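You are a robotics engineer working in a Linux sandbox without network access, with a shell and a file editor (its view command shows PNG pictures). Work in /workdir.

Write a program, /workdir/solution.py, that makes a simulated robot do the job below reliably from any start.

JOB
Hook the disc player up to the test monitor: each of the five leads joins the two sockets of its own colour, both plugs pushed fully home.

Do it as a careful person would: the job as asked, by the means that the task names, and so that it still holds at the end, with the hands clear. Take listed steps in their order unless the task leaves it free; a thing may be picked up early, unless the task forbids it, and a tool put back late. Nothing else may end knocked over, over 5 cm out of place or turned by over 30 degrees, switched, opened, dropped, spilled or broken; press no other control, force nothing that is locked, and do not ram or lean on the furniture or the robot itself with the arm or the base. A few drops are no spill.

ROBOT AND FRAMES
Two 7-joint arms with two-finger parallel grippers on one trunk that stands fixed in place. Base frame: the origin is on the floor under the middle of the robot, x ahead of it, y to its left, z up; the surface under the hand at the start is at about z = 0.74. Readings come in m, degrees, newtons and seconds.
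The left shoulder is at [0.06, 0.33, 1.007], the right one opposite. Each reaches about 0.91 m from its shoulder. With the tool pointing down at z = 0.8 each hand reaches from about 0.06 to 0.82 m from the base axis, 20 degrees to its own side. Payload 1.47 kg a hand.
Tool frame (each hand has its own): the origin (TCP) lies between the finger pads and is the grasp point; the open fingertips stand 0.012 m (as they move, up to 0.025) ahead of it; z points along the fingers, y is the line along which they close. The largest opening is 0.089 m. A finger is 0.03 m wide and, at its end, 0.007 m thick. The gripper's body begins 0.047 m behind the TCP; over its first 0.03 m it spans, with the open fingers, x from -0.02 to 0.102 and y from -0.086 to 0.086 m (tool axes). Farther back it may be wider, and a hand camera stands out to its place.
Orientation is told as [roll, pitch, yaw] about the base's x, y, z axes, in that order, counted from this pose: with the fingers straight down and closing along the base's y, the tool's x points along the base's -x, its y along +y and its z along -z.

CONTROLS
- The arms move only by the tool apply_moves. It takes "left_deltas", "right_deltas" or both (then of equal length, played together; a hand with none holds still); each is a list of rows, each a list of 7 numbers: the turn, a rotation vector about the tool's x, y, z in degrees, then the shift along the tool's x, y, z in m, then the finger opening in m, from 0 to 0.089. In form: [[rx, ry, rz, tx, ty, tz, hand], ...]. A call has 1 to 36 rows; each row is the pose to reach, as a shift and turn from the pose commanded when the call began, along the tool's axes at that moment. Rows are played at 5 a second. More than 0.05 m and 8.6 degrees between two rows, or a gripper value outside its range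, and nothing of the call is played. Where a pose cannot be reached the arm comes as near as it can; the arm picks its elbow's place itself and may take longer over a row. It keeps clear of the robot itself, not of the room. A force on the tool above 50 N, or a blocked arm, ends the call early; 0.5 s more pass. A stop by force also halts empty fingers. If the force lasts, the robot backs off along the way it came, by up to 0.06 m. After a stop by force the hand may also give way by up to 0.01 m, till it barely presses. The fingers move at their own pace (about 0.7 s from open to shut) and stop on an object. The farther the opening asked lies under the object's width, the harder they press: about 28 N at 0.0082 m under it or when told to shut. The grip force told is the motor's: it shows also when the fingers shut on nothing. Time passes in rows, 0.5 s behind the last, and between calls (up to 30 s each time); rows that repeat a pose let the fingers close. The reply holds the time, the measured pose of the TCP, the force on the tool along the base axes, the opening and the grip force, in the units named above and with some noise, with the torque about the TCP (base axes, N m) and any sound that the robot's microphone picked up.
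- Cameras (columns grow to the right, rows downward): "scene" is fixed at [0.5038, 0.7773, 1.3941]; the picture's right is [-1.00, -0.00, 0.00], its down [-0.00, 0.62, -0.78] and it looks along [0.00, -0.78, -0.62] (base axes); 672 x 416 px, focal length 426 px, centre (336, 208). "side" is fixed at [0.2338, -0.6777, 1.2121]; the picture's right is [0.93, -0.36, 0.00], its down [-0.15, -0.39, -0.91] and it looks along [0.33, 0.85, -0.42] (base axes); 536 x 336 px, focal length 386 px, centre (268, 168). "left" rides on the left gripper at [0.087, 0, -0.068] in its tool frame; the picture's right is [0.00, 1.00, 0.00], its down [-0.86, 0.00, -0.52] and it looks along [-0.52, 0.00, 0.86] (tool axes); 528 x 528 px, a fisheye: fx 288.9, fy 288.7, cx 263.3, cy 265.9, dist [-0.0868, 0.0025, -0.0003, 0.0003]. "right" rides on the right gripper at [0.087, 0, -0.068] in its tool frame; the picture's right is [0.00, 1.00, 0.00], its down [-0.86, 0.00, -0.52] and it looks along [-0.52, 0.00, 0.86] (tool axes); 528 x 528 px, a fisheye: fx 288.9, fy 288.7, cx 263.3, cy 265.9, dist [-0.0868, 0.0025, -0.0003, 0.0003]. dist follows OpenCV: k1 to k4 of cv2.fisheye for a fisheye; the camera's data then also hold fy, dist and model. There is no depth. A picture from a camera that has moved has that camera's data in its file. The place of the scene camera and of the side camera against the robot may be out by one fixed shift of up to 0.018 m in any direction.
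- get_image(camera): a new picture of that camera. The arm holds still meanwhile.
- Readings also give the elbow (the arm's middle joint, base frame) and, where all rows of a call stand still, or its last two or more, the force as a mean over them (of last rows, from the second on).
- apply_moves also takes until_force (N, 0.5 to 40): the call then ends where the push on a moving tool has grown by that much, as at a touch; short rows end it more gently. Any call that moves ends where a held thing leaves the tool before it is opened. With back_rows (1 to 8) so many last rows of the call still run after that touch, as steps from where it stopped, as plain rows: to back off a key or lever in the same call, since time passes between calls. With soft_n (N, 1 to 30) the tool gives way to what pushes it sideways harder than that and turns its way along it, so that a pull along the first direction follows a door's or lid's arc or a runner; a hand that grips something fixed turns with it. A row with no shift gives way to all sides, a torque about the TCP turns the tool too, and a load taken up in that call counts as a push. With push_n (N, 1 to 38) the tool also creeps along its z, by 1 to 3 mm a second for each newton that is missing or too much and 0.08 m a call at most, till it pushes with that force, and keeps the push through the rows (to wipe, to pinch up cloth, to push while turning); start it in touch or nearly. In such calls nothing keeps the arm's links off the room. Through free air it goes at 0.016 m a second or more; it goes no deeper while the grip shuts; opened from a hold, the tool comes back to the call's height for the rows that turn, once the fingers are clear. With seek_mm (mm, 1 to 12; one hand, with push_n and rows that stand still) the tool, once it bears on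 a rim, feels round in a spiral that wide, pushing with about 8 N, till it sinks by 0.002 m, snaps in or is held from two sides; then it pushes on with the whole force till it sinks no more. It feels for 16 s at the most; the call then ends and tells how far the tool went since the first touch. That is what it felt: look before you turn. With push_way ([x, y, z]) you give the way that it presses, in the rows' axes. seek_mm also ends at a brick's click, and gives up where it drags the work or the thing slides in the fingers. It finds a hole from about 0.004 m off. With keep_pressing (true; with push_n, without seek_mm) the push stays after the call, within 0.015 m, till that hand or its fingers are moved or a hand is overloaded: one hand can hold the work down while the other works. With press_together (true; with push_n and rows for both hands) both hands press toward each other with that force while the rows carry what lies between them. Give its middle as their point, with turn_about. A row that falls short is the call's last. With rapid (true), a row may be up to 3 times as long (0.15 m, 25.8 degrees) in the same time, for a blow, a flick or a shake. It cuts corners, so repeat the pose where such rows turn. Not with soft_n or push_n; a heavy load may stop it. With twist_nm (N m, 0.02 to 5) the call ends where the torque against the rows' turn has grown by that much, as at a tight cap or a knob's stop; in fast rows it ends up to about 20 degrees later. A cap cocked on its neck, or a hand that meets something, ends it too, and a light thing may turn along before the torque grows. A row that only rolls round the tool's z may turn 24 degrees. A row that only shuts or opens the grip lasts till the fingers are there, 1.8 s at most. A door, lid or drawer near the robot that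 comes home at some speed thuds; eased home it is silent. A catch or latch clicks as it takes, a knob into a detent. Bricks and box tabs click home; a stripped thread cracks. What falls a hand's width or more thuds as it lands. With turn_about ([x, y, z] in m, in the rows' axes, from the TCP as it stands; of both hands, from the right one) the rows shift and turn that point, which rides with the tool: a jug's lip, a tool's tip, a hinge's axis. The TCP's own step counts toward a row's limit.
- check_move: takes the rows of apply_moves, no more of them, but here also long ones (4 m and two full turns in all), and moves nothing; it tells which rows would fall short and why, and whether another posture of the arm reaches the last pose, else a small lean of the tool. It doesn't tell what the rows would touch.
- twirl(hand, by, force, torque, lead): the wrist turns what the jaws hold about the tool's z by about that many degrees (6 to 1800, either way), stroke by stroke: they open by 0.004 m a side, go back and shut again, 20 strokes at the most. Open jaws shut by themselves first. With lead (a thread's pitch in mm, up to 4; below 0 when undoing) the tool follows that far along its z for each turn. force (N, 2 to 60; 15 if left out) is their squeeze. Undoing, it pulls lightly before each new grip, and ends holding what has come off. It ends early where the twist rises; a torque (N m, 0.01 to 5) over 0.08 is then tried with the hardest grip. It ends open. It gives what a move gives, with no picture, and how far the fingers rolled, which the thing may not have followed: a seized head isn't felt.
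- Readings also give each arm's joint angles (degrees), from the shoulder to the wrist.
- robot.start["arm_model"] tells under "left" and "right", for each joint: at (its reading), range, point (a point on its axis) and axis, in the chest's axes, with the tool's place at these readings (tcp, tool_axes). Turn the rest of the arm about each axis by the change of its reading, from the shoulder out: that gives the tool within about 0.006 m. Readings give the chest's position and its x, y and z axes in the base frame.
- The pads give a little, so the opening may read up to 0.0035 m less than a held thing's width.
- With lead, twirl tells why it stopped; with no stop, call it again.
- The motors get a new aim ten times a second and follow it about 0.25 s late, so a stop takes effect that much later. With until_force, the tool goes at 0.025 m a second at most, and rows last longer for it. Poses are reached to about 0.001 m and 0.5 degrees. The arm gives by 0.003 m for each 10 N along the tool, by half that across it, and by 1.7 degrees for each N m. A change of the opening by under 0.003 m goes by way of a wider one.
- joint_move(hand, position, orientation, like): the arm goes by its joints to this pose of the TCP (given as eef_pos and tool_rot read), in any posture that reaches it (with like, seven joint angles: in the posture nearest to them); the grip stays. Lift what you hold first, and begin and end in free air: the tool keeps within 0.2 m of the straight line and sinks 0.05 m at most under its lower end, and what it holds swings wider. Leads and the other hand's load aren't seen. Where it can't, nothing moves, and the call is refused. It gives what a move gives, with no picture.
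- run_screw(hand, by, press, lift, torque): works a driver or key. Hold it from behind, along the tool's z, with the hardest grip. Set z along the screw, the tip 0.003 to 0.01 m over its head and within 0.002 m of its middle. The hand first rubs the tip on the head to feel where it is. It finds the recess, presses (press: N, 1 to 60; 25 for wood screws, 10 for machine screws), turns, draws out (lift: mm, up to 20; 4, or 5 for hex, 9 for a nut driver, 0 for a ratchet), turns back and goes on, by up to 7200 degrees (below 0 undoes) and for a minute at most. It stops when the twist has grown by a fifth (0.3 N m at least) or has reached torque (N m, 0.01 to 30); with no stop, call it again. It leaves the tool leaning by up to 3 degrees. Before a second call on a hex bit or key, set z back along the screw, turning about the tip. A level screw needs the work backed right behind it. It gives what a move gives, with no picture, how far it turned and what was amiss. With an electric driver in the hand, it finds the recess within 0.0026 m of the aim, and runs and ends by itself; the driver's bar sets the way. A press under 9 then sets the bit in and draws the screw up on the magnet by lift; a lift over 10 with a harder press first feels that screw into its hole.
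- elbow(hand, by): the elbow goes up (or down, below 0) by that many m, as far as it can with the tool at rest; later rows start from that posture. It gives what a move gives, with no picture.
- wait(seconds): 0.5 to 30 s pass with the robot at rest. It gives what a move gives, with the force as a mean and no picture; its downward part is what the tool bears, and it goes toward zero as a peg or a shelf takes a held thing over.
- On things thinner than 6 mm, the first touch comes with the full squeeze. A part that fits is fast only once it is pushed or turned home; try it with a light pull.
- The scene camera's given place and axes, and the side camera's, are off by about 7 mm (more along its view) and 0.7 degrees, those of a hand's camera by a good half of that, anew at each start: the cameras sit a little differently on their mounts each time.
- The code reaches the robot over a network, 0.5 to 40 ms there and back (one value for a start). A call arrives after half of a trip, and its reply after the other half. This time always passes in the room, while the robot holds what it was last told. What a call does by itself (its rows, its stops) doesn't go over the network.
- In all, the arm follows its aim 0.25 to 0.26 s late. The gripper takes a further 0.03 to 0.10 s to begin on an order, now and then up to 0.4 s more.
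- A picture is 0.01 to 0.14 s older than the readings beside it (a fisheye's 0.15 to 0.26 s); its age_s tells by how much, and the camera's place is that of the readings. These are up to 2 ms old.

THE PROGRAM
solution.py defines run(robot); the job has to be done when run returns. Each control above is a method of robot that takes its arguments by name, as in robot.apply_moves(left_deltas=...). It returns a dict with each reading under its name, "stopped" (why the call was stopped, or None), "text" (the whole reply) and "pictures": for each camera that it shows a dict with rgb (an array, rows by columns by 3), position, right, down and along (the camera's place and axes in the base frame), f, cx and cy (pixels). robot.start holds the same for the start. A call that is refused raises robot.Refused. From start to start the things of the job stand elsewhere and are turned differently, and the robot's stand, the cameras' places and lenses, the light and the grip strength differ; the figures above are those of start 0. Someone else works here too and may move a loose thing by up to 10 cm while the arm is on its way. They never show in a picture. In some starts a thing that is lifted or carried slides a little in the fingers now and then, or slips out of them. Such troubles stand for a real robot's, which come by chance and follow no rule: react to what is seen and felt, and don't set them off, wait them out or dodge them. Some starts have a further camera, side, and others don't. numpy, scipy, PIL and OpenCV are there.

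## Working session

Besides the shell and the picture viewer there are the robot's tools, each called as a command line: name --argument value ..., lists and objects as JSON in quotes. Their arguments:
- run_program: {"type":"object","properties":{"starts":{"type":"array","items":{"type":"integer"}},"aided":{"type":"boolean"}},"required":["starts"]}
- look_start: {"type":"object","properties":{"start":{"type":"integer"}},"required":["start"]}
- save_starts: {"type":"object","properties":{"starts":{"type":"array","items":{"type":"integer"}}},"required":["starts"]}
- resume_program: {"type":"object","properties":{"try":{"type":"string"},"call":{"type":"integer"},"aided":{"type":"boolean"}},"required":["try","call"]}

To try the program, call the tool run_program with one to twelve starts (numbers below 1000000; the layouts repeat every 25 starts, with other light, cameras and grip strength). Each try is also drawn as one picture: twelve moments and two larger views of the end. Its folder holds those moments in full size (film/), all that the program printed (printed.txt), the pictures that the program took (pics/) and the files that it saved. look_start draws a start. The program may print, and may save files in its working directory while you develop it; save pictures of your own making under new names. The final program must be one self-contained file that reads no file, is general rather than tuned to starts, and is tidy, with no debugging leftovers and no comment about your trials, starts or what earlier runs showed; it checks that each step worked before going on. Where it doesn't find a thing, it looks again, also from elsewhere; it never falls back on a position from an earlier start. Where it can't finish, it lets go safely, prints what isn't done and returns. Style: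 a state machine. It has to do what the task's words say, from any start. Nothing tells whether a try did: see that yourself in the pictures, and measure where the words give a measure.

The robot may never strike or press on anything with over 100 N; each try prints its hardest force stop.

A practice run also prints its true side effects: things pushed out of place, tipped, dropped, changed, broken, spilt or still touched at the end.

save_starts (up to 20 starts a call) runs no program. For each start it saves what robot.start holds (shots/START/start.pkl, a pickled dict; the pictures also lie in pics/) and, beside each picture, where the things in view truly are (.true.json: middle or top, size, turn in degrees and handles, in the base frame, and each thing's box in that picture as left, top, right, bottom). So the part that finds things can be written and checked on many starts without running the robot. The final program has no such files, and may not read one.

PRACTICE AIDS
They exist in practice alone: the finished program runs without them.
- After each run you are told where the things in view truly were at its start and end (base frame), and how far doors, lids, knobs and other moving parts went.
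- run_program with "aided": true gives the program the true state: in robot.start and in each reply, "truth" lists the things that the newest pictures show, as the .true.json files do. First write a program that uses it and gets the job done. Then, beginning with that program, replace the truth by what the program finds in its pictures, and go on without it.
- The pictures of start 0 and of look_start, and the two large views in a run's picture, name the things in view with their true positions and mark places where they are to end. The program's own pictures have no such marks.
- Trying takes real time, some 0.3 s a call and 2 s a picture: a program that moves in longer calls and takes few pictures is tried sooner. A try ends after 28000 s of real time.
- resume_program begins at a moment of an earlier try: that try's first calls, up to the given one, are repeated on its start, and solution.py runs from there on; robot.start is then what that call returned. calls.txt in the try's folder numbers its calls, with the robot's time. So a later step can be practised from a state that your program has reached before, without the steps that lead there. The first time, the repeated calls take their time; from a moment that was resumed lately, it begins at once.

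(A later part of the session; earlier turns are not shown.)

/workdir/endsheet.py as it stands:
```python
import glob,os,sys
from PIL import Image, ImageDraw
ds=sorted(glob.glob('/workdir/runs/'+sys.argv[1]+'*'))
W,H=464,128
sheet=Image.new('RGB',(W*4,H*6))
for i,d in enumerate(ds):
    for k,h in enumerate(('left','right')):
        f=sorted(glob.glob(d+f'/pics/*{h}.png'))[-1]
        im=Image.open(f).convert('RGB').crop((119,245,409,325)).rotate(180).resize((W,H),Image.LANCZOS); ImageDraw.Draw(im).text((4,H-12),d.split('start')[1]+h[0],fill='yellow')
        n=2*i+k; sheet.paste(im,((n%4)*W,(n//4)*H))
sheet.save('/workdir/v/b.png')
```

View /workdir/v/c.png

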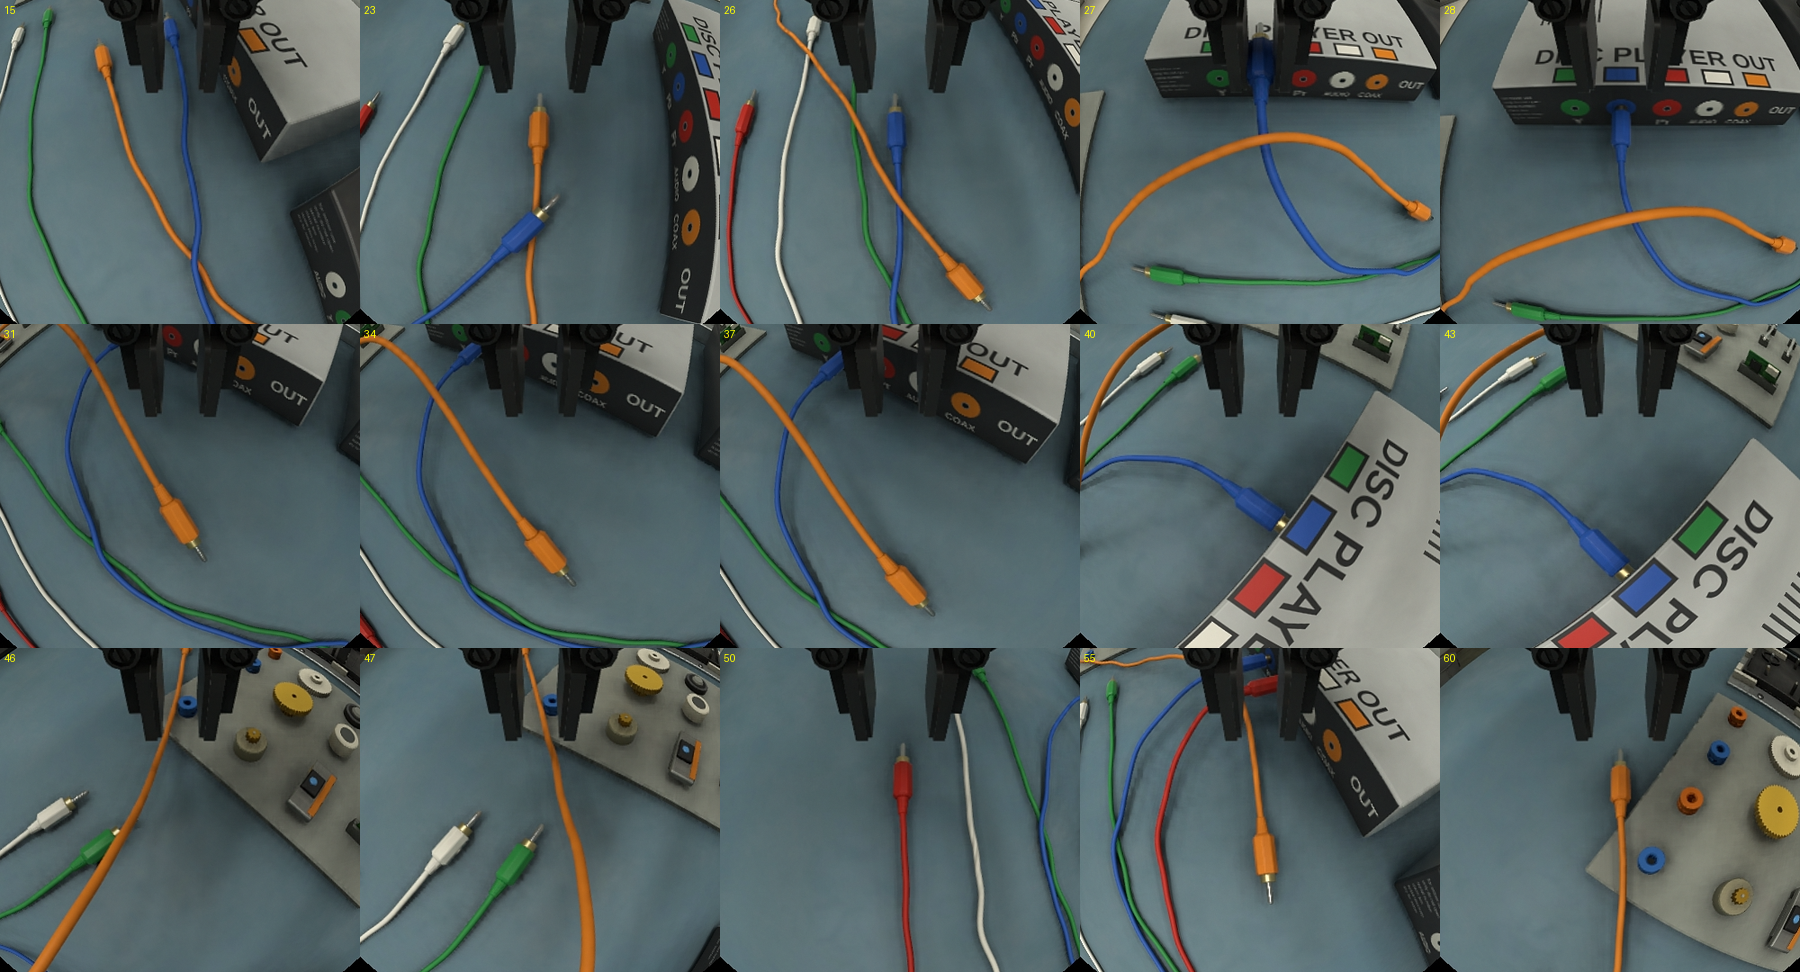

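View /workdir/v/a.png

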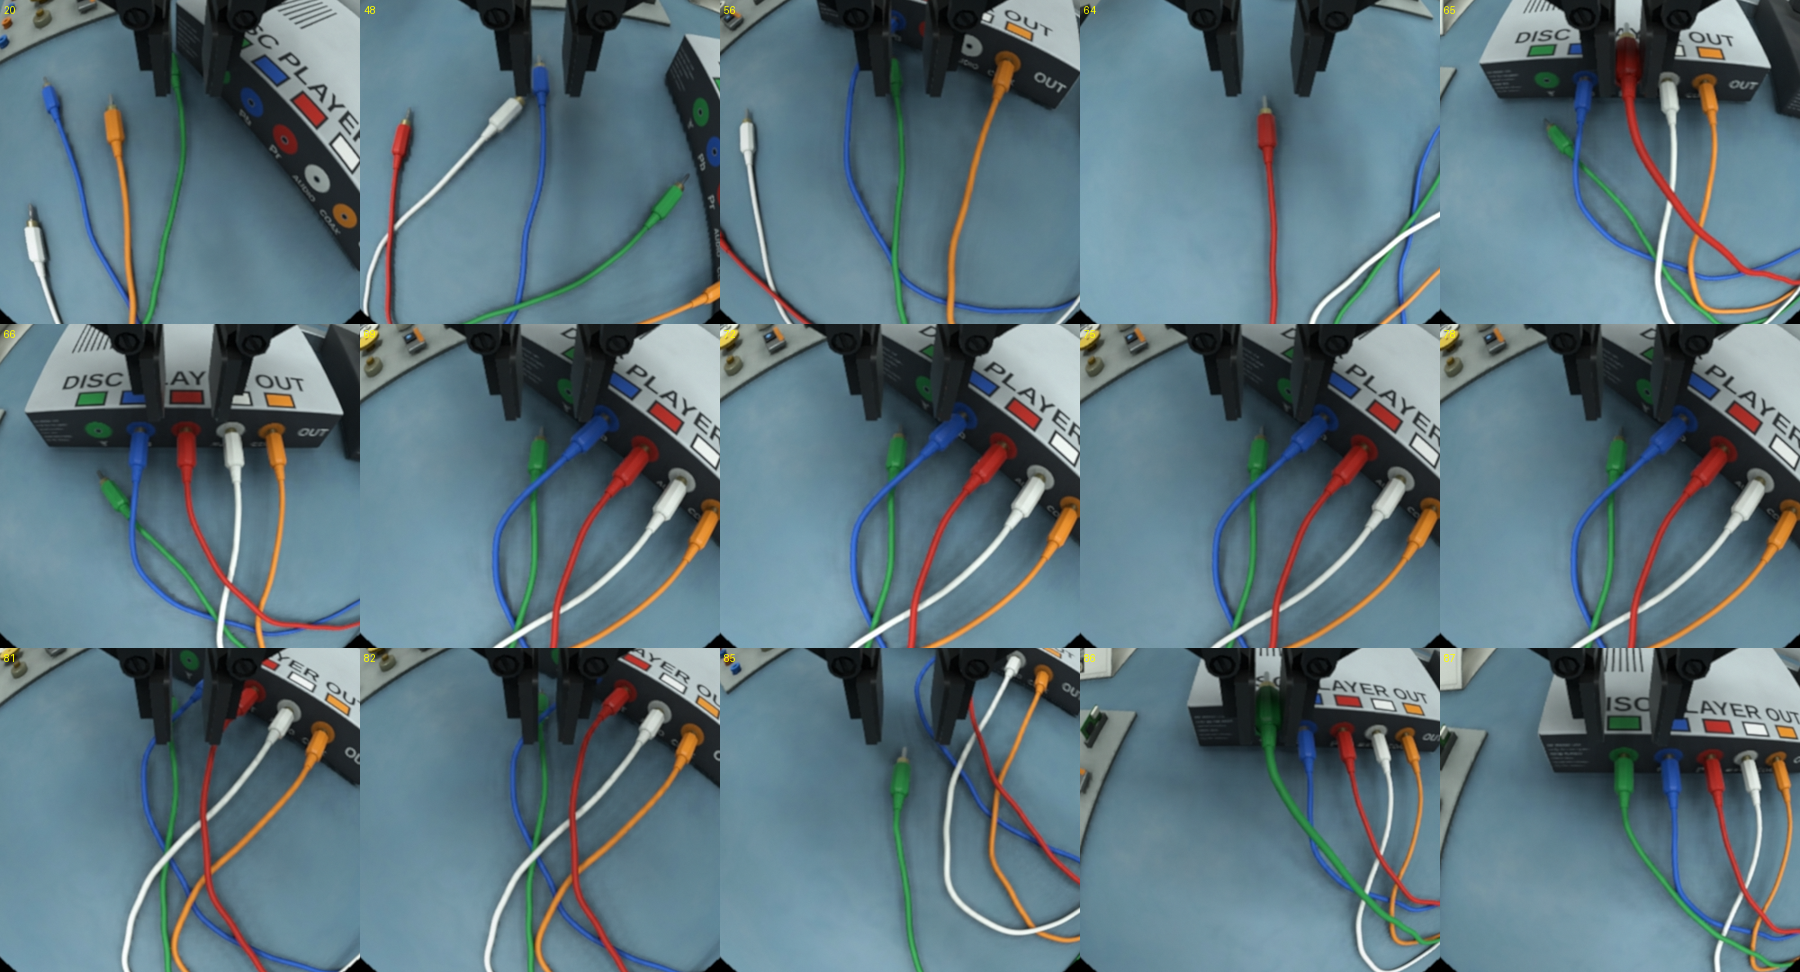

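run_program --starts '[4000,4001,4002,4004,4006,4007,4008,4010,4012,4013,4015,4016]'

```text
start 4000: the program ran to its end; ended at 495 s after 298 calls; force stops 0; side effects: none; picture: runs/035_start4000/film.png
truly, at the start (base frame, m): red phono lead middle [0.446, 0.116, 0.744]; red plug middle [0.428, 0.367, 0.746], turned 9.0 degrees; red plug middle [0.505, -0.126, 0.747], turned 112.0 degrees; white phono lead middle [0.433, -0.009, 0.743]; white plug middle [0.412, 0.237, 0.746], turned 16.0 degrees; white plug middle [0.485, -0.251, 0.746], turned 44.0 degrees; green phono lead middle [0.487, 0.061, 0.743]; green plug middle [0.551, 0.303, 0.746], turned 1.0 degrees; green plug middle [0.433, -0.185, 0.747], turned 75.0 degrees; orange phono lead middle [0.521, 0.031, 0.744]; orange plug middle [0.486, 0.274, 0.746], turned 8.0 degrees; orange plug middle [0.581, -0.209, 0.746], turned -180.0 degrees; blue phono lead middle [0.645, 0.139, 0.743]; blue plug middle [0.632, 0.39, 0.746], turned 14.0 degrees; blue plug middle [0.662, -0.112, 0.746], turned 23.0 degrees
truly, at the end (base frame, m): red phono lead middle [0.578, 0.05, 0.758]; red plug middle [0.683, 0.226, 0.772], turned -80.0 degrees; red plug middle [0.68, -0.111, 0.772], turned -92.0 degrees; white phono lead middle [0.555, 0.105, 0.757]; white plug middle [0.688, 0.194, 0.772], turned 169.0 degrees; white plug middle [0.684, 0.021, 0.772], turned 88.0 degrees; green phono lead middle [0.565, 0.138, 0.755]; green plug middle [0.672, 0.291, 0.772], turned -111.0 degrees; green plug middle [0.683, -0.012, 0.772], turned 87.0 degrees; orange phono lead middle [0.561, 0.06, 0.753]; orange plug middle [0.694, 0.161, 0.772], turned -174.0 degrees; orange plug middle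 [0.682, -0.045, 0.772], turned -46.0 degrees; blue phono lead middle [0.576, 0.089, 0.753]; blue plug middle [0.677, 0.259, 0.772], turned -106.0 degrees; blue plug middle [0.681, -0.078, 0.772], turned -91.0 degrees; blue damper middle [0.503, 0.476, 0.753], turned -90.0 degrees
All five leads are home at both ends.

start 4001: the program ran to its end; ended at 504 s after 300 calls; force stops 0; side effects: none; picture: runs/035_start4001/film.png
truly, at the start (base frame, m): red phono lead middle [0.423, 0.048, 0.743]; red plug middle [0.395, 0.298, 0.746], turned 18.0 degrees; red plug middle [0.456, -0.201, 0.746], turned 22.0 degrees; white phono lead middle [0.509, 0.112, 0.743]; white plug middle [0.496, 0.363, 0.746], turned 18.0 degrees; white plug middle [0.527, -0.139, 0.746], turned 14.0 degrees; green phono lead middle [0.552, 0.172, 0.743]; green plug middle [0.559, 0.423, 0.746], turned 8.0 degrees; green plug middle [0.558, -0.079, 0.746], turned 12.0 degrees; orange phono lead middle [0.59, 0.087, 0.744]; orange plug middle [0.587, 0.337, 0.746], turned 163.0 degrees; orange plug middle [0.581, -0.163, 0.746], turned 173.0 degrees; blue phono lead middle [0.639, 0.161, 0.743]; blue plug middle [0.65, 0.413, 0.746], turned 9.0 degrees; blue plug middle [0.634, -0.09, 0.746], turned 18.0 degrees; blue damper middle [0.503, 0.526, 0.753], turned -90.0 degrees
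truly, at the end (base frame, m): red phono lead middle [0.576, 0.13, 0.759]; red plug middle [0.702, 0.298, 0.772], turned -83.0 degrees; red plug middle [0.655, -0.043, 0.772], turned -71.0 degrees; white phono lead middle [0.555, 0.194, 0.753]; white plug middle [0.702, 0.265, 0.772], turned -125.0 degrees; white plug middle [0.664, 0.089, 0.772], turned -93.0 degrees; green phono lead middle [0.573, 0.221, 0.754]; green plug middle [0.702, 0.364, 0.772], turned 92.0 degrees; green plug middle [0.661, 0.056, 0.772], turned 84.0 degrees; orange phono lead middle [0.566, 0.135, 0.758]; orange plug middle [0.701, 0.232, 0.772], turned -90.0 degrees; orange plug middle [0.659, 0.023, 0.772], turned -94.0 degrees; blue phono lead middle [0.58, 0.17, 0.753]; blue plug middle [0.702, 0.331, 0.772], turned 99.0 degrees; blue plug middle [0.657, -0.01, 0.772], turned -93.0 degrees; blue damper middle [0.503, 0.526, 0.753], turned -90.0 degrees
All five leads are home at both ends.

start 4002: the program ran to its end; ended at 493 s after 300 calls; force stops 0; side effects: none; picture: runs/035_start4002/film.png
truly, at the start (base frame, m): red phono lead middle [0.46, -0.065, 0.743]; red plug middle [0.414, 0.183, 0.746], turned 24.0 degrees; red plug middle [0.476, -0.315, 0.746], turned 25.0 degrees; white phono lead middle [0.486, 0.022, 0.743]; white plug middle [0.469, 0.273, 0.746], turned 166.0 degrees; white plug middle [0.503, -0.229, 0.746], turned 4.0 degrees; green phono lead middle [0.517, 0.007, 0.743]; green plug middle [0.509, 0.248, 0.746], turned 146.0 degrees; green plug middle [0.537, -0.233, 0.746], turned 156.0 degrees; orange phono lead middle [0.495, -0.039, 0.745]; orange plug middle [0.535, 0.202, 0.746], turned 147.0 degrees; orange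 plug middle [0.514, -0.288, 0.746], turned 2.0 degrees; blue phono lead middle [0.631, 0.044, 0.743]; blue plug middle [0.611, 0.295, 0.746], turned 16.0 degrees; blue plug middle [0.657, -0.206, 0.746], turned 25.0 degrees; blue damper middle [0.503, 0.376, 0.753], turned -90.0 degrees
truly, at the end (base frame, m): red phono lead middle [0.582, -0.045, 0.76]; red plug middle [0.67, 0.132, 0.772], turned 122.0 degrees; red plug middle [0.695, -0.214, 0.772], turned -66.0 degrees; white phono lead middle [0.552, 0.009, 0.754]; white plug middle [0.673, 0.099, 0.772], turned -167.0 degrees; white plug middle [0.69, -0.082, 0.772], turned -64.0 degrees; green phono lead middle [0.57, 0.038, 0.754]; green plug middle [0.665, 0.198, 0.772], turned -106.0 degrees; green plug middle [0.691, -0.115, 0.772], turned 22.0 degrees; orange phono lead middle [0.558, -0.039, 0.753]; orange plug middle [0.676, 0.066, 0.772], turned -113.0 degrees; orange plug middle [0.692, -0.148, 0.772], turned -36.0 degrees; blue phono lead middle [0.583, -0.011, 0.753]; blue plug middle [0.668, 0.165, 0.772], turned -148.0 degrees; blue plug middle [0.693, -0.181, 0.772], turned -39.0 degrees; blue damper middle [0.503, 0.376, 0.753], turned -90.0 degrees
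All five leads are home at both ends.

start 4004: the program ran to its end; ended at 499 s after 297 calls; force stops 0; side effects: none; picture: runs/035_start4004/film.png
truly, at the start (base frame, m): red phono lead middle [0.417, -0.136, 0.743]; red plug middle [0.365, 0.11, 0.746], turned 23.0 degrees; red plug middle [0.473, -0.381, 0.746], turned 27.0 degrees; white phono lead middle [0.616, -0.114, 0.744]; white plug middle [0.664, 0.132, 0.746], turned -12.0 degrees; white plug middle [0.589, -0.364, 0.746], turned 172.0 degrees; green phono lead middle [0.558, 0.056, 0.743]; green plug middle [0.569, 0.307, 0.746], turned 15.0 degrees; green plug middle [0.553, -0.196, 0.746], turned 11.0 degrees; orange phono lead middle [0.589, 0.012, 0.743]; orange plug middle [0.6, 0.263, 0.746], turned 7.0 degrees; orange plug middle [0.583, -0.24, 0.746], turned 14.0 degrees; blue phono lead middle [0.626, -0.025, 0.743]; blue plug middle [0.639, 0.225, 0.746], turned 6.0 degrees; blue plug middle [0.619, -0.274, 0.746], turned 13.0 degrees; blue damper middle [0.503, 0.376, 0.753], turned -90.0 degrees
truly, at the end (base frame, m): red phono lead middle [0.578, -0.013, 0.761]; red plug middle [0.689, 0.15, 0.772], turned -32.0 degrees; red plug middle [0.668, -0.196, 0.772], turned 58.0 degrees; white phono lead middle [0.604, -0.013, 0.755]; white plug middle [0.688, 0.118, 0.772], turned 89.0 degrees; white plug middle [0.683, -0.065, 0.772], turned -97.0 degrees; green phono lead middle [0.575, 0.067, 0.76]; green plug middle [0.69, 0.217, 0.772], turned 110.0 degrees; green plug middle [0.679, -0.098, 0.772], turned 83.0 degrees; orange phono lead middle [0.562, 0.0, 0.753]; orange plug middle [0.688, 0.085, 0.772], turned 157.0 degrees; orange plug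 middle [0.676, -0.131, 0.772], turned 84.0 degrees; blue phono lead middle [0.592, 0.021, 0.753]; blue plug middle [0.69, 0.184, 0.772], turned -101.0 degrees; blue plug middle [0.672, -0.163, 0.772], turned -39.0 degrees; blue damper middle [0.503, 0.376, 0.753], turned -90.0 degrees
All five leads are home at both ends.

start 4006: the program ran to its end; ended at 541 s after 346 calls; force stops 0; side effects: none; picture: runs/035_start4006/film.png
truly, at the start (base frame, m): red phono lead middle [0.48, -0.077, 0.743]; red plug middle [0.457, 0.174, 0.746], turned 17.0 degrees; red plug middle [0.508, -0.327, 0.746], turned 21.0 degrees; white phono lead middle [0.438, -0.11, 0.743]; white plug middle [0.419, 0.141, 0.746], turned 24.0 degrees; white plug middle [0.461, -0.36, 0.746], turned 19.0 degrees; green phono lead middle [0.641, -0.129, 0.746]; green plug middle [0.622, 0.122, 0.746], turned -178.0 degrees; green plug middle [0.643, -0.381, 0.746], turned -2.0 degrees; orange phono lead middle [0.634, -0.021, 0.743]; orange plug middle [0.67, 0.228, 0.746], turned -4.0 degrees; orange plug middle [0.608, -0.272, 0.746], turned -33.0 degrees; blue phono lead middle [0.617, -0.028, 0.744]; blue plug middle [0.63, 0.216, 0.746], turned 140.0 degrees; blue plug middle [0.638, -0.275, 0.746], turned 177.0 degrees; blue damper middle [0.503, 0.376, 0.753], turned -90.0 degrees
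truly, at the end (base frame, m): red phono lead middle [0.594, -0.035, 0.755]; red plug middle [0.703, 0.127, 0.772], turned -112.0 degrees; red plug middle [0.69, -0.209, 0.772], turned -44.0 degrees; white phono lead middle [0.566, 0.018, 0.756]; white plug middle [0.703, 0.094, 0.772], turned -98.0 degrees; white plug middle [0.689, -0.077, 0.772], turned -54.0 degrees; green phono lead middle [0.592, 0.029, 0.758]; green plug middle [0.703, 0.193, 0.772], turned -90.0 degrees; green plug middle [0.689, -0.11, 0.772], turned 91.0 degrees; orange phono lead middle [0.598, -0.011, 0.752]; orange plug middle [0.703, 0.061, 0.772], turned -91.0 degrees; orange plug middle [0.689, -0.143, 0.772], turned 91.0 degrees; blue phono lead middle [0.596, -0.001, 0.753]; blue plug middle [0.703, 0.16, 0.771], turned 114.0 degrees; blue plug middle [0.69, -0.176, 0.772], turned 83.0 degrees; blue damper middle [0.503, 0.376, 0.753], turned -90.0 degrees
Not done: the blue lead is not home in the player.

start 4007: the program ran to its end; ended at 505 s after 311 calls; force stops 0; side effects: none; picture: runs/035_start4007/film.png
truly, at the start (base frame, m): red phono lead middle [0.513, 0.035, 0.743]; red plug middle [0.461, 0.277, 0.746], turned 164.0 degrees; red plug middle [0.575, -0.206, 0.746], turned 33.0 degrees; white phono lead middle [0.49, 0.2, 0.744]; white plug middle [0.468, 0.449, 0.746], turned 12.0 degrees; white plug middle [0.497, -0.048, 0.747], turned 83.0 degrees; green phono lead middle [0.623, 0.063, 0.743]; green plug middle [0.569, 0.305, 0.747], turned 104.0 degrees; green plug middle [0.665, -0.179, 0.746], turned 160.0 degrees; orange phono lead middle [0.586, 0.18, 0.743]; orange plug middle [0.606, 0.431, 0.746], turned 3.0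 degrees; orange plug middle [0.572, -0.071, 0.746], turned 23.0 degrees; blue phono lead middle [0.625, 0.125, 0.744]; blue plug middle [0.651, 0.374, 0.746], turned 20.0 degrees; blue plug middle [0.606, -0.126, 0.746], turned 1.0 degrees; blue damper middle [0.503, 0.526, 0.753], turned -90.0 degrees
truly, at the end (base frame, m): red phono lead middle [0.585, 0.121, 0.762]; red plug middle [0.694, 0.29, 0.772], turned 40.0 degrees; red plug middle [0.679, -0.051, 0.772], turned -1.0 degrees; white phono lead middle [0.557, 0.177, 0.755]; white plug middle [0.695, 0.257, 0.772], turned -138.0 degrees; white plug middle [0.676, 0.08, 0.772], turned 93.0 degrees; green phono lead middle [0.614, 0.19, 0.759]; green plug middle [0.692, 0.356, 0.772], turned -12.0 degrees; green plug middle [0.677, 0.048, 0.772], turned 89.0 degrees; orange phono lead middle [0.565, 0.138, 0.753]; orange plug middle [0.696, 0.224, 0.772], turned 176.0 degrees; orange plug middle [0.678, 0.015, 0.772], turned 91.0 degrees; blue phono lead middle [0.598, 0.161, 0.754]; blue plug middle [0.693, 0.323, 0.772], turned -108.0 degrees; blue plug middle [0.679, -0.018, 0.772], turned -51.0 degrees; blue damper middle [0.503, 0.526, 0.753], turned -90.0 degrees
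All five leads are home at both ends.

start 4008: the program ran to its end; ended at 483 s after 297 calls; force stops 0; side effects: none; picture: runs/035_start4008/film.png
truly, at the start (base frame, m): red phono lead middle [0.479, -0.035, 0.744]; red plug middle [0.474, 0.21, 0.746], turned 77.0 degrees; red plug middle [0.538, -0.278, 0.746], turned 11.0 degrees; white phono lead middle [0.46, 0.106, 0.743]; white plug middle [0.422, 0.35, 0.746], turned 34.0 degrees; white plug middle [0.472, -0.134, 0.746], turned 88.0 degrees; green phono lead middle [0.541, 0.118, 0.743]; green plug middle [0.525, 0.369, 0.746], turned 21.0 degrees; green plug middle [0.562, -0.133, 0.746], turned 17.0 degrees; orange phono lead middle [0.597, 0.131, 0.743]; orange plug middle [0.595, 0.383, 0.746], turned 11.0 degrees; orange plug middle [0.604, -0.12, 0.746], turned 19.0 degrees; blue phono lead middle [0.659, 0.139, 0.743]; blue plug middle [0.674, 0.39, 0.746], turned 8.0 degrees; blue plug middle [0.648, -0.113, 0.746], turned 17.0 degrees; blue damper middle [0.503, 0.476, 0.753], turned -90.0 degrees
truly, at the end (base frame, m): red phono lead middle [0.599, 0.067, 0.759]; red plug middle [0.701, 0.24, 0.772], turned 161.0 degrees; red plug middle [0.694, -0.107, 0.772], turned -59.0 degrees; white phono lead middle [0.57, 0.138, 0.755]; white plug middle [0.702, 0.207, 0.772], turned -90.0 degrees; white plug middle [0.69, 0.025, 0.772], turned 92.0 degrees; green phono lead middle [0.588, 0.154, 0.755]; green plug middle [0.702, 0.306, 0.772], turned 91.0 degrees; green plug middle [0.691, -0.008, 0.772], turned 90.0 degrees; orange phono lead middle [0.575, 0.085, 0.752]; orange plug middle [0.702, 0.174, 0.772], turned 122.0 degrees; orange plug middle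 [0.692, -0.041, 0.772], turned 91.0 degrees; blue phono lead middle [0.6, 0.103, 0.753]; blue plug middle [0.702, 0.273, 0.772], turned -98.0 degrees; blue plug middle [0.693, -0.074, 0.772], turned -25.0 degrees; blue damper middle [0.503, 0.476, 0.753], turned -90.0 degrees
All five leads are home at both ends.

start 4010: the program ran to its end; ended at 490 s after 297 calls; force stops 0; side effects: none; picture: runs/035_start4010/film.png
truly, at the start (base frame, m): red phono lead middle [0.43, 0.064, 0.743]; red plug middle [0.429, 0.315, 0.746], turned 9.0 degrees; red plug middle [0.445, -0.187, 0.746], turned 19.0 degrees; white phono lead middle [0.438, 0.029, 0.744]; white plug middle [0.496, 0.274, 0.746], turned 169.0 degrees; white plug middle [0.399, -0.219, 0.746], turned 1.0 degrees; green phono lead middle [0.572, 0.026, 0.743]; green plug middle [0.559, 0.277, 0.746], turned 18.0 degrees; green plug middle [0.59, -0.225, 0.746], turned 14.0 degrees; orange phono lead middle [0.591, 0.15, 0.743]; orange plug middle [0.583, 0.401, 0.746], turned 12.0 degrees; orange plug middle [0.603, -0.102, 0.746], turned 21.0 degrees; blue phono lead middle [0.639, 0.087, 0.743]; blue plug middle [0.628, 0.339, 0.746], turned 14.0 degrees; blue plug middle [0.655, -0.164, 0.746], turned 23.0 degrees; blue damper middle [0.503, 0.476, 0.753], turned -90.0 degrees
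truly, at the end (base frame, m): red phono lead middle [0.572, 0.068, 0.761]; red plug middle [0.663, 0.236, 0.772], turned 178.0 degrees; red plug middle [0.684, -0.104, 0.772], turned 51.0 degrees; white phono lead middle [0.542, 0.115, 0.754]; white plug middle [0.662, 0.203, 0.772], turned 88.0 degrees; white plug middle [0.682, 0.028, 0.772], turned 89.0 degrees; green phono lead middle [0.574, 0.13, 0.755]; green plug middle [0.665, 0.302, 0.772], turned 88.0 degrees; green plug middle [0.683, -0.005, 0.772], turned 90.0 degrees; orange phono lead middle [0.548, 0.082, 0.754]; orange plug middle [0.66, 0.17, 0.772], turned -101.0 degrees; orange plug middle [0.683, -0.038, 0.772], turned -67.0 degrees; blue phono lead middle [0.574, 0.101, 0.754]; blue plug middle [0.664, 0.269, 0.772], turned 159.0 degrees; blue plug middle [0.683, -0.071, 0.772], turned 38.0 degrees; blue damper middle [0.503, 0.476, 0.753], turned -90.0 degrees
All five leads are home at both ends.

start 4012: the program ran to its end; ended at 481 s after 299 calls; force stops 0; side effects: none; picture: runs/035_start4012/film.png
truly, at the start (base frame, m): red phono lead middle [0.456, -0.03, 0.743]; red plug middle [0.488, 0.219, 0.746], turned 4.0 degrees; red plug middle [0.428, -0.28, 0.746], turned 8.0 degrees; white phono lead middle [0.544, -0.035, 0.743]; white plug middle [0.553, 0.216, 0.746], turned 13.0 degrees; white plug middle [0.54, -0.287, 0.746], turned 9.0 degrees; green phono lead middle [0.594, -0.018, 0.743]; green plug middle [0.592, 0.234, 0.746], turned 20.0 degrees; green plug middle [0.59, -0.269, 0.746], turned 8.0 degrees; orange phono lead middle [0.623, 0.059, 0.743]; orange plug middle [0.625, 0.311, 0.746], turned 13.0 degrees; orange plug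 middle [0.624, -0.192, 0.746], turned 21.0 degrees; blue phono lead middle [0.694, -0.02, 0.743]; blue plug middle [0.677, 0.231, 0.746], turned 15.0 degrees; blue plug middle [0.716, -0.271, 0.746], turned 24.0 degrees; blue damper middle [0.553, 0.426, 0.753], turned -90.0 degrees
truly, at the end (base frame, m): red phono lead middle [0.615, 0.015, 0.76]; red plug middle [0.732, 0.18, 0.772], turned 140.0 degrees; red plug middle [0.707, -0.155, 0.772], turned -73.0 degrees; white phono lead middle [0.59, 0.067, 0.754]; white plug middle [0.734, 0.147, 0.772], turned 98.0 degrees; white plug middle [0.705, -0.023, 0.772], turned -88.0 degrees; green phono lead middle [0.615, 0.079, 0.755]; green plug middle [0.727, 0.245, 0.772], turned -14.0 degrees; green plug middle [0.706, -0.056, 0.772], turned 91.0 degrees; orange phono lead middle [0.608, 0.042, 0.754]; orange plug middle [0.737, 0.114, 0.772], turned 95.0 degrees; orange plug middle [0.706, -0.089, 0.772], turned 101.0 degrees; blue phono lead middle [0.617, 0.051, 0.752]; blue plug middle [0.729, 0.213, 0.772], turned -171.0 degrees; blue plug middle [0.707, -0.122, 0.772], turned 7.0 degrees; blue damper middle [0.553, 0.426, 0.753], turned -90.0 degrees
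All five leads are home at both ends.

start 4013: the program ran to its end; ended at 482 s after 297 calls; force stops 0; side effects: none; picture: runs/035_start4013/film.png
truly, at the start (base frame, m): red phono lead middle [0.437, -0.117, 0.743]; red plug middle [0.397, 0.131, 0.746], turned 21.0 degrees; red plug middle [0.482, -0.365, 0.746], turned 25.0 degrees; white phono lead middle [0.491, 0.038, 0.743]; white plug middle [0.497, 0.289, 0.746], turned 18.0 degrees; white plug middle [0.491, -0.214, 0.746], turned 14.0 degrees; green phono lead middle [0.557, -0.101, 0.743]; green plug middle [0.537, 0.149, 0.746], turned 13.0 degrees; green plug middle [0.581, -0.351, 0.746], turned 18.0 degrees; orange phono lead middle [0.59, -0.072, 0.744]; orange plug middle [0.584, 0.178, 0.746], turned 14.0 degrees; orange plug middle [0.543, -0.317, 0.746], turned 38.0 degrees; blue phono lead middle [0.665, -0.039, 0.743]; blue plug middle [0.647, 0.212, 0.746], turned 16.0 degrees; blue plug middle [0.689, -0.29, 0.746], turned 25.0 degrees; blue damper middle [0.503, 0.376, 0.753], turned -90.0 degrees
truly, at the end (base frame, m): red phono lead middle [0.599, -0.04, 0.759]; red plug middle [0.693, 0.145, 0.772], turned -87.0 degrees; red plug middle [0.702, -0.206, 0.772], turned -90.0 degrees; white phono lead middle [0.57, 0.025, 0.754]; white plug middle [0.695, 0.112, 0.772], turned 134.0 degrees; white plug middle [0.702, -0.074, 0.772], turned -33.0 degrees; green phono lead middle [0.586, 0.049, 0.755]; green plug middle [0.688, 0.211, 0.772], turned -86.0 degrees; green plug middle [0.702, -0.107, 0.772], turned -89.0 degrees; orange phono lead middle [0.588, -0.033, 0.756]; orange plug middle [0.697, 0.079, 0.772], turned 93.0 degrees;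 orange plug middle [0.702, -0.14, 0.772], turned 89.0 degrees; blue phono lead middle [0.599, -0.001, 0.752]; blue plug middle [0.691, 0.178, 0.772], turned -103.0 degrees; blue plug middle [0.702, -0.173, 0.772], turned -90.0 degrees; blue damper middle [0.503, 0.376, 0.753], turned -90.0 degrees
All five leads are home at both ends.

start 4015: the program ran to its end; ended at 614 s after 359 calls; force stops 0; side effects: none; picture: runs/035_start4015/film.png
truly, at the start (base frame, m): red phono lead middle [0.406, 0.041, 0.743]; red plug middle [0.346, 0.285, 0.746], turned 25.0 degrees; red plug middle [0.471, -0.203, 0.746], turned 29.0 degrees; white phono lead middle [0.535, 0.001, 0.743]; white plug middle [0.522, 0.252, 0.746], turned 23.0 degrees; white plug middle [0.553, -0.25, 0.746], turned 18.0 degrees; green phono lead middle [0.64, -0.019, 0.744]; green plug middle [0.656, 0.229, 0.746], turned 11.0 degrees; green plug middle [0.633, -0.269, 0.746], turned 6.0 degrees; orange phono lead middle [0.565, 0.127, 0.743]; orange plug middle [0.548, 0.378, 0.746], turned 14.0 degrees; orange plug middle [0.587, -0.124, 0.746], turned 23.0 degrees; blue phono lead middle [0.643, 0.119, 0.743]; blue plug middle [0.631, 0.36, 0.746], turned 137.0 degrees; blue plug middle [0.663, -0.122, 0.746], turned 156.0 degrees
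truly, at the end (base frame, m): red phono lead middle [0.595, 0.077, 0.758]; red plug middle [0.702, 0.239, 0.772], turned -98.0 degrees; red plug middle [0.697, -0.093, 0.772], turned -8.0 degrees; white phono lead middle [0.611, 0.076, 0.757]; white plug middle [0.702, 0.206, 0.772], turned -130.0 degrees; white plug middle [0.698, 0.039, 0.772], turned -93.0 degrees; green phono lead middle [0.592, 0.164, 0.753]; green plug middle [0.702, 0.305, 0.772], turned -145.0 degrees; green plug middle [0.698, 0.006, 0.772], turned -88.0 degrees; orange phono lead middle [0.573, 0.08, 0.753]; orange plug middle [0.702, 0.173, 0.772], turned 136.0 degrees; orange plug middle [0.697, -0.027, 0.772], turned 87.0 degrees; blue phono lead middle [0.6, 0.117, 0.754]; blue plug middle [0.702, 0.272, 0.772], turned 93.0 degrees; blue plug middle [0.697, -0.06, 0.772], turned 7.0 degrees; blue damper middle [0.503, 0.476, 0.753], turned -90.0 degrees
All five leads are home at both ends.

start 4016: the program ran to its end; ended at 550 s after 332 calls; force stops 0; side effects: none; picture: runs/035_start4016/film.png
truly, at the start (base frame, m): red phono lead middle [0.422, -0.021, 0.743]; red plug middle [0.442, 0.229, 0.746], turned 7.0 degrees; red plug middle [0.407, -0.272, 0.746], turned 11.0 degrees; white phono lead middle [0.476, 0.075, 0.743]; white plug middle [0.462, 0.326, 0.746], turned 18.0 degrees; white plug middle [0.496, -0.176, 0.746], turned 14.0 degrees; green phono lead middle [0.588, -0.021, 0.743]; green plug middle [0.571, 0.23, 0.746], turned 89.0 degrees; green plug middle [0.61, -0.272, 0.746], turned 15.0 degrees; orange phono lead middle [0.561, 0.052, 0.743]; orange plug middle [0.594, 0.302, 0.746], turned 0.0 degrees; orange plug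 middle [0.533, -0.198, 0.746], turned 10.0 degrees; blue phono lead middle [0.637, 0.072, 0.743]; blue plug middle [0.64, 0.324, 0.746], turned 11.0 degrees; blue plug middle [0.639, -0.179, 0.746], turned 20.0 degrees
truly, at the end (base frame, m): red phono lead middle [0.56, 0.036, 0.758]; red plug middle [0.667, 0.195, 0.772], turned 171.0 degrees; red plug middle [0.66, -0.143, 0.772], turned -58.0 degrees; white phono lead middle [0.544, 0.083, 0.754]; white plug middle [0.666, 0.162, 0.772], turned 89.0 degrees; white plug middle [0.68, -0.012, 0.772], turned 80.0 degrees; green phono lead middle [0.579, 0.09, 0.758]; green plug middle [0.67, 0.261, 0.772], turned 57.0 degrees; green plug middle [0.675, -0.045, 0.772], turned -116.0 degrees; orange phono lead middle [0.572, 0.022, 0.753]; orange plug middle [0.665, 0.129, 0.772], turned -147.0 degrees; orange plug middle [0.67, -0.077, 0.772], turned 81.0 degrees; blue phono lead middle [0.575, 0.071, 0.752]; blue plug middle [0.668, 0.228, 0.772], turned 161.0 degrees; blue plug middle [0.665, -0.11, 0.772], turned -97.0 degrees; blue damper middle [0.503, 0.426, 0.753], turned -90.0 degrees
All five leads are home at both ends.
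```

```bash
cd /workdir && python3 seq.py 035 | sed -E 's/ \| [LR][0-9]+:9 [LR][0-9]+:1[123] [LR][0-9]+:[12]/ ./g'; python3 seq.py 035_start4006; sed -n 316,365p src/e_job.py; python3 endsheet.py 035
```

```text
035_start4000 298 . . . . . . . . . . L63:0 R64:1
035_start4001 300 . . . . . . . . . . L63:0 R64:1
035_start4002 300 . . . . . . . . . . L63:0 R64:1
035_start4004 297 . . . . . . . . . . L63:0 R64:1
035_start4006 346 . . . . . . . . . . L63:0 R64:1 L65:10 L66:1 L67:0 R68:1 L69:10 L70:1 L71:0 R72:1 L73:9 L74:1 L75:0 R76:1
035_start4007 311 . R18:11 R19:1 . . . . . . . . . L65:0 R66:1
035_start4008 297 . . . . . . . . . . L63:0 R64:1
035_start4010 297 . . . . . . . . . . L63:0 R64:1
035_start4012 299 . . . . . . . . . . L63:0 R64:1
035_start4013 297 . . . . . . . . . . L63:0 R64:1
035_start4015 359 . . . . . . | L45:13 | L48:9 L49:15 | L52:10 . . . . L73:0 R74:1
035_start4016 332 . . . . . . . | L50:12 | L53:12 . . . L69:0 R70:1
035_start4006 346 | R15:9 R16:11 R17:1 | L20:9 L21:11 L22:1 | R25:9 R26:11 R27:1 | R30:9 R31:12 R32:1 | R35:9 R36:11 R37:1 | L40:9 L41:11 L42:2 | R45:9 R46:11 R47:1 | L50:9 L51:11 L52:1 | L55:9 L56:12 L57:1 | L60:9 L61:11 L62:1 L63:0 R64:1 L65:10 L66:1 L67:0 R68:1 L69:10 L70:1 L71:0 R72:1 L73:9 L74:1 L75:0 R76:1
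        step = self.step
        self.rig.move(step.hand, self.rig.pose(step.hand).shifted(-0.02 * step.unit.inward), self.facing(0.03, 0.05),
                      step=0.02)
        step.tries += 1
        return then if self.holds_plug(step.hand) else self.give_up_grip()

    def bring(self, goal):
        """Take what the hand holds to just over a pose on the bench.  False if a cable comes taut on the way."""
        hand = self.step.hand
        now = self.rig.pose(hand)
        height = max(now.at[2], self.bench + 0.055)
        return self.rig.move(hand, now.at_height(height), goal.at_height(height), step=0.02, until_force=self.TUG_FORCE)

    def grip_seated(self, hand, colour):
        """Look where the unit stands now, and grip a plug that is in it.  False if that fails."""
        rig, unit = self.rig, self.units[hand]
        lean, roll = posture_for(hand, unit, colour)
        middle = plug_pose(hand, Plug(colour, np.zeros(3), 0), -PLUG_RADIUS, lean).to_tool(np.zeros(3))

        def over(gap):
            pose = Pose(np.zeros(3), tool_yaw(hand, unit.yaw), lean, roll)
            pose = pose.placed(middle, unit.seat(colour) - max(self.proud[hand, colour], 0) * unit.inward)
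            return pose.shifted(-gap * pose.axes[:, 2])

        rig.asked[hand] = self.RELEASE_OPENING
        self.travel({hand: over(0.065)})
        if not (self.locate(rig.look(hand), unit) and rig.move(hand, over(0.06), over(0.025), step=0.02)
                and rig.move(hand, over(0), step=0.004, until_force=6)):
            return False
        rig.grip(hand, 0.0)
        return self.holds_plug(hand)

    def inspect(self, view, hand, colours):
        """Note which of these plugs are in the unit, and how far they stand out.  Gives those in doubt."""
        unit = self.units[hand]
        if not self.locate(view, unit):
            return list(colours)
        doubts = []
        for colour in colours:
            proud = fit_seated_plug(view, unit, colour)
            if socket_is_empty(view, unit, colour):
                unit.plugged.discard(colour)
                self.proud.pop((hand, colour), None)
            elif proud is None:
                doubts.append(colour)
            else:
                unit.plugged.add(colour)
                self.proud[hand, colour] = proud
        return doubts
```

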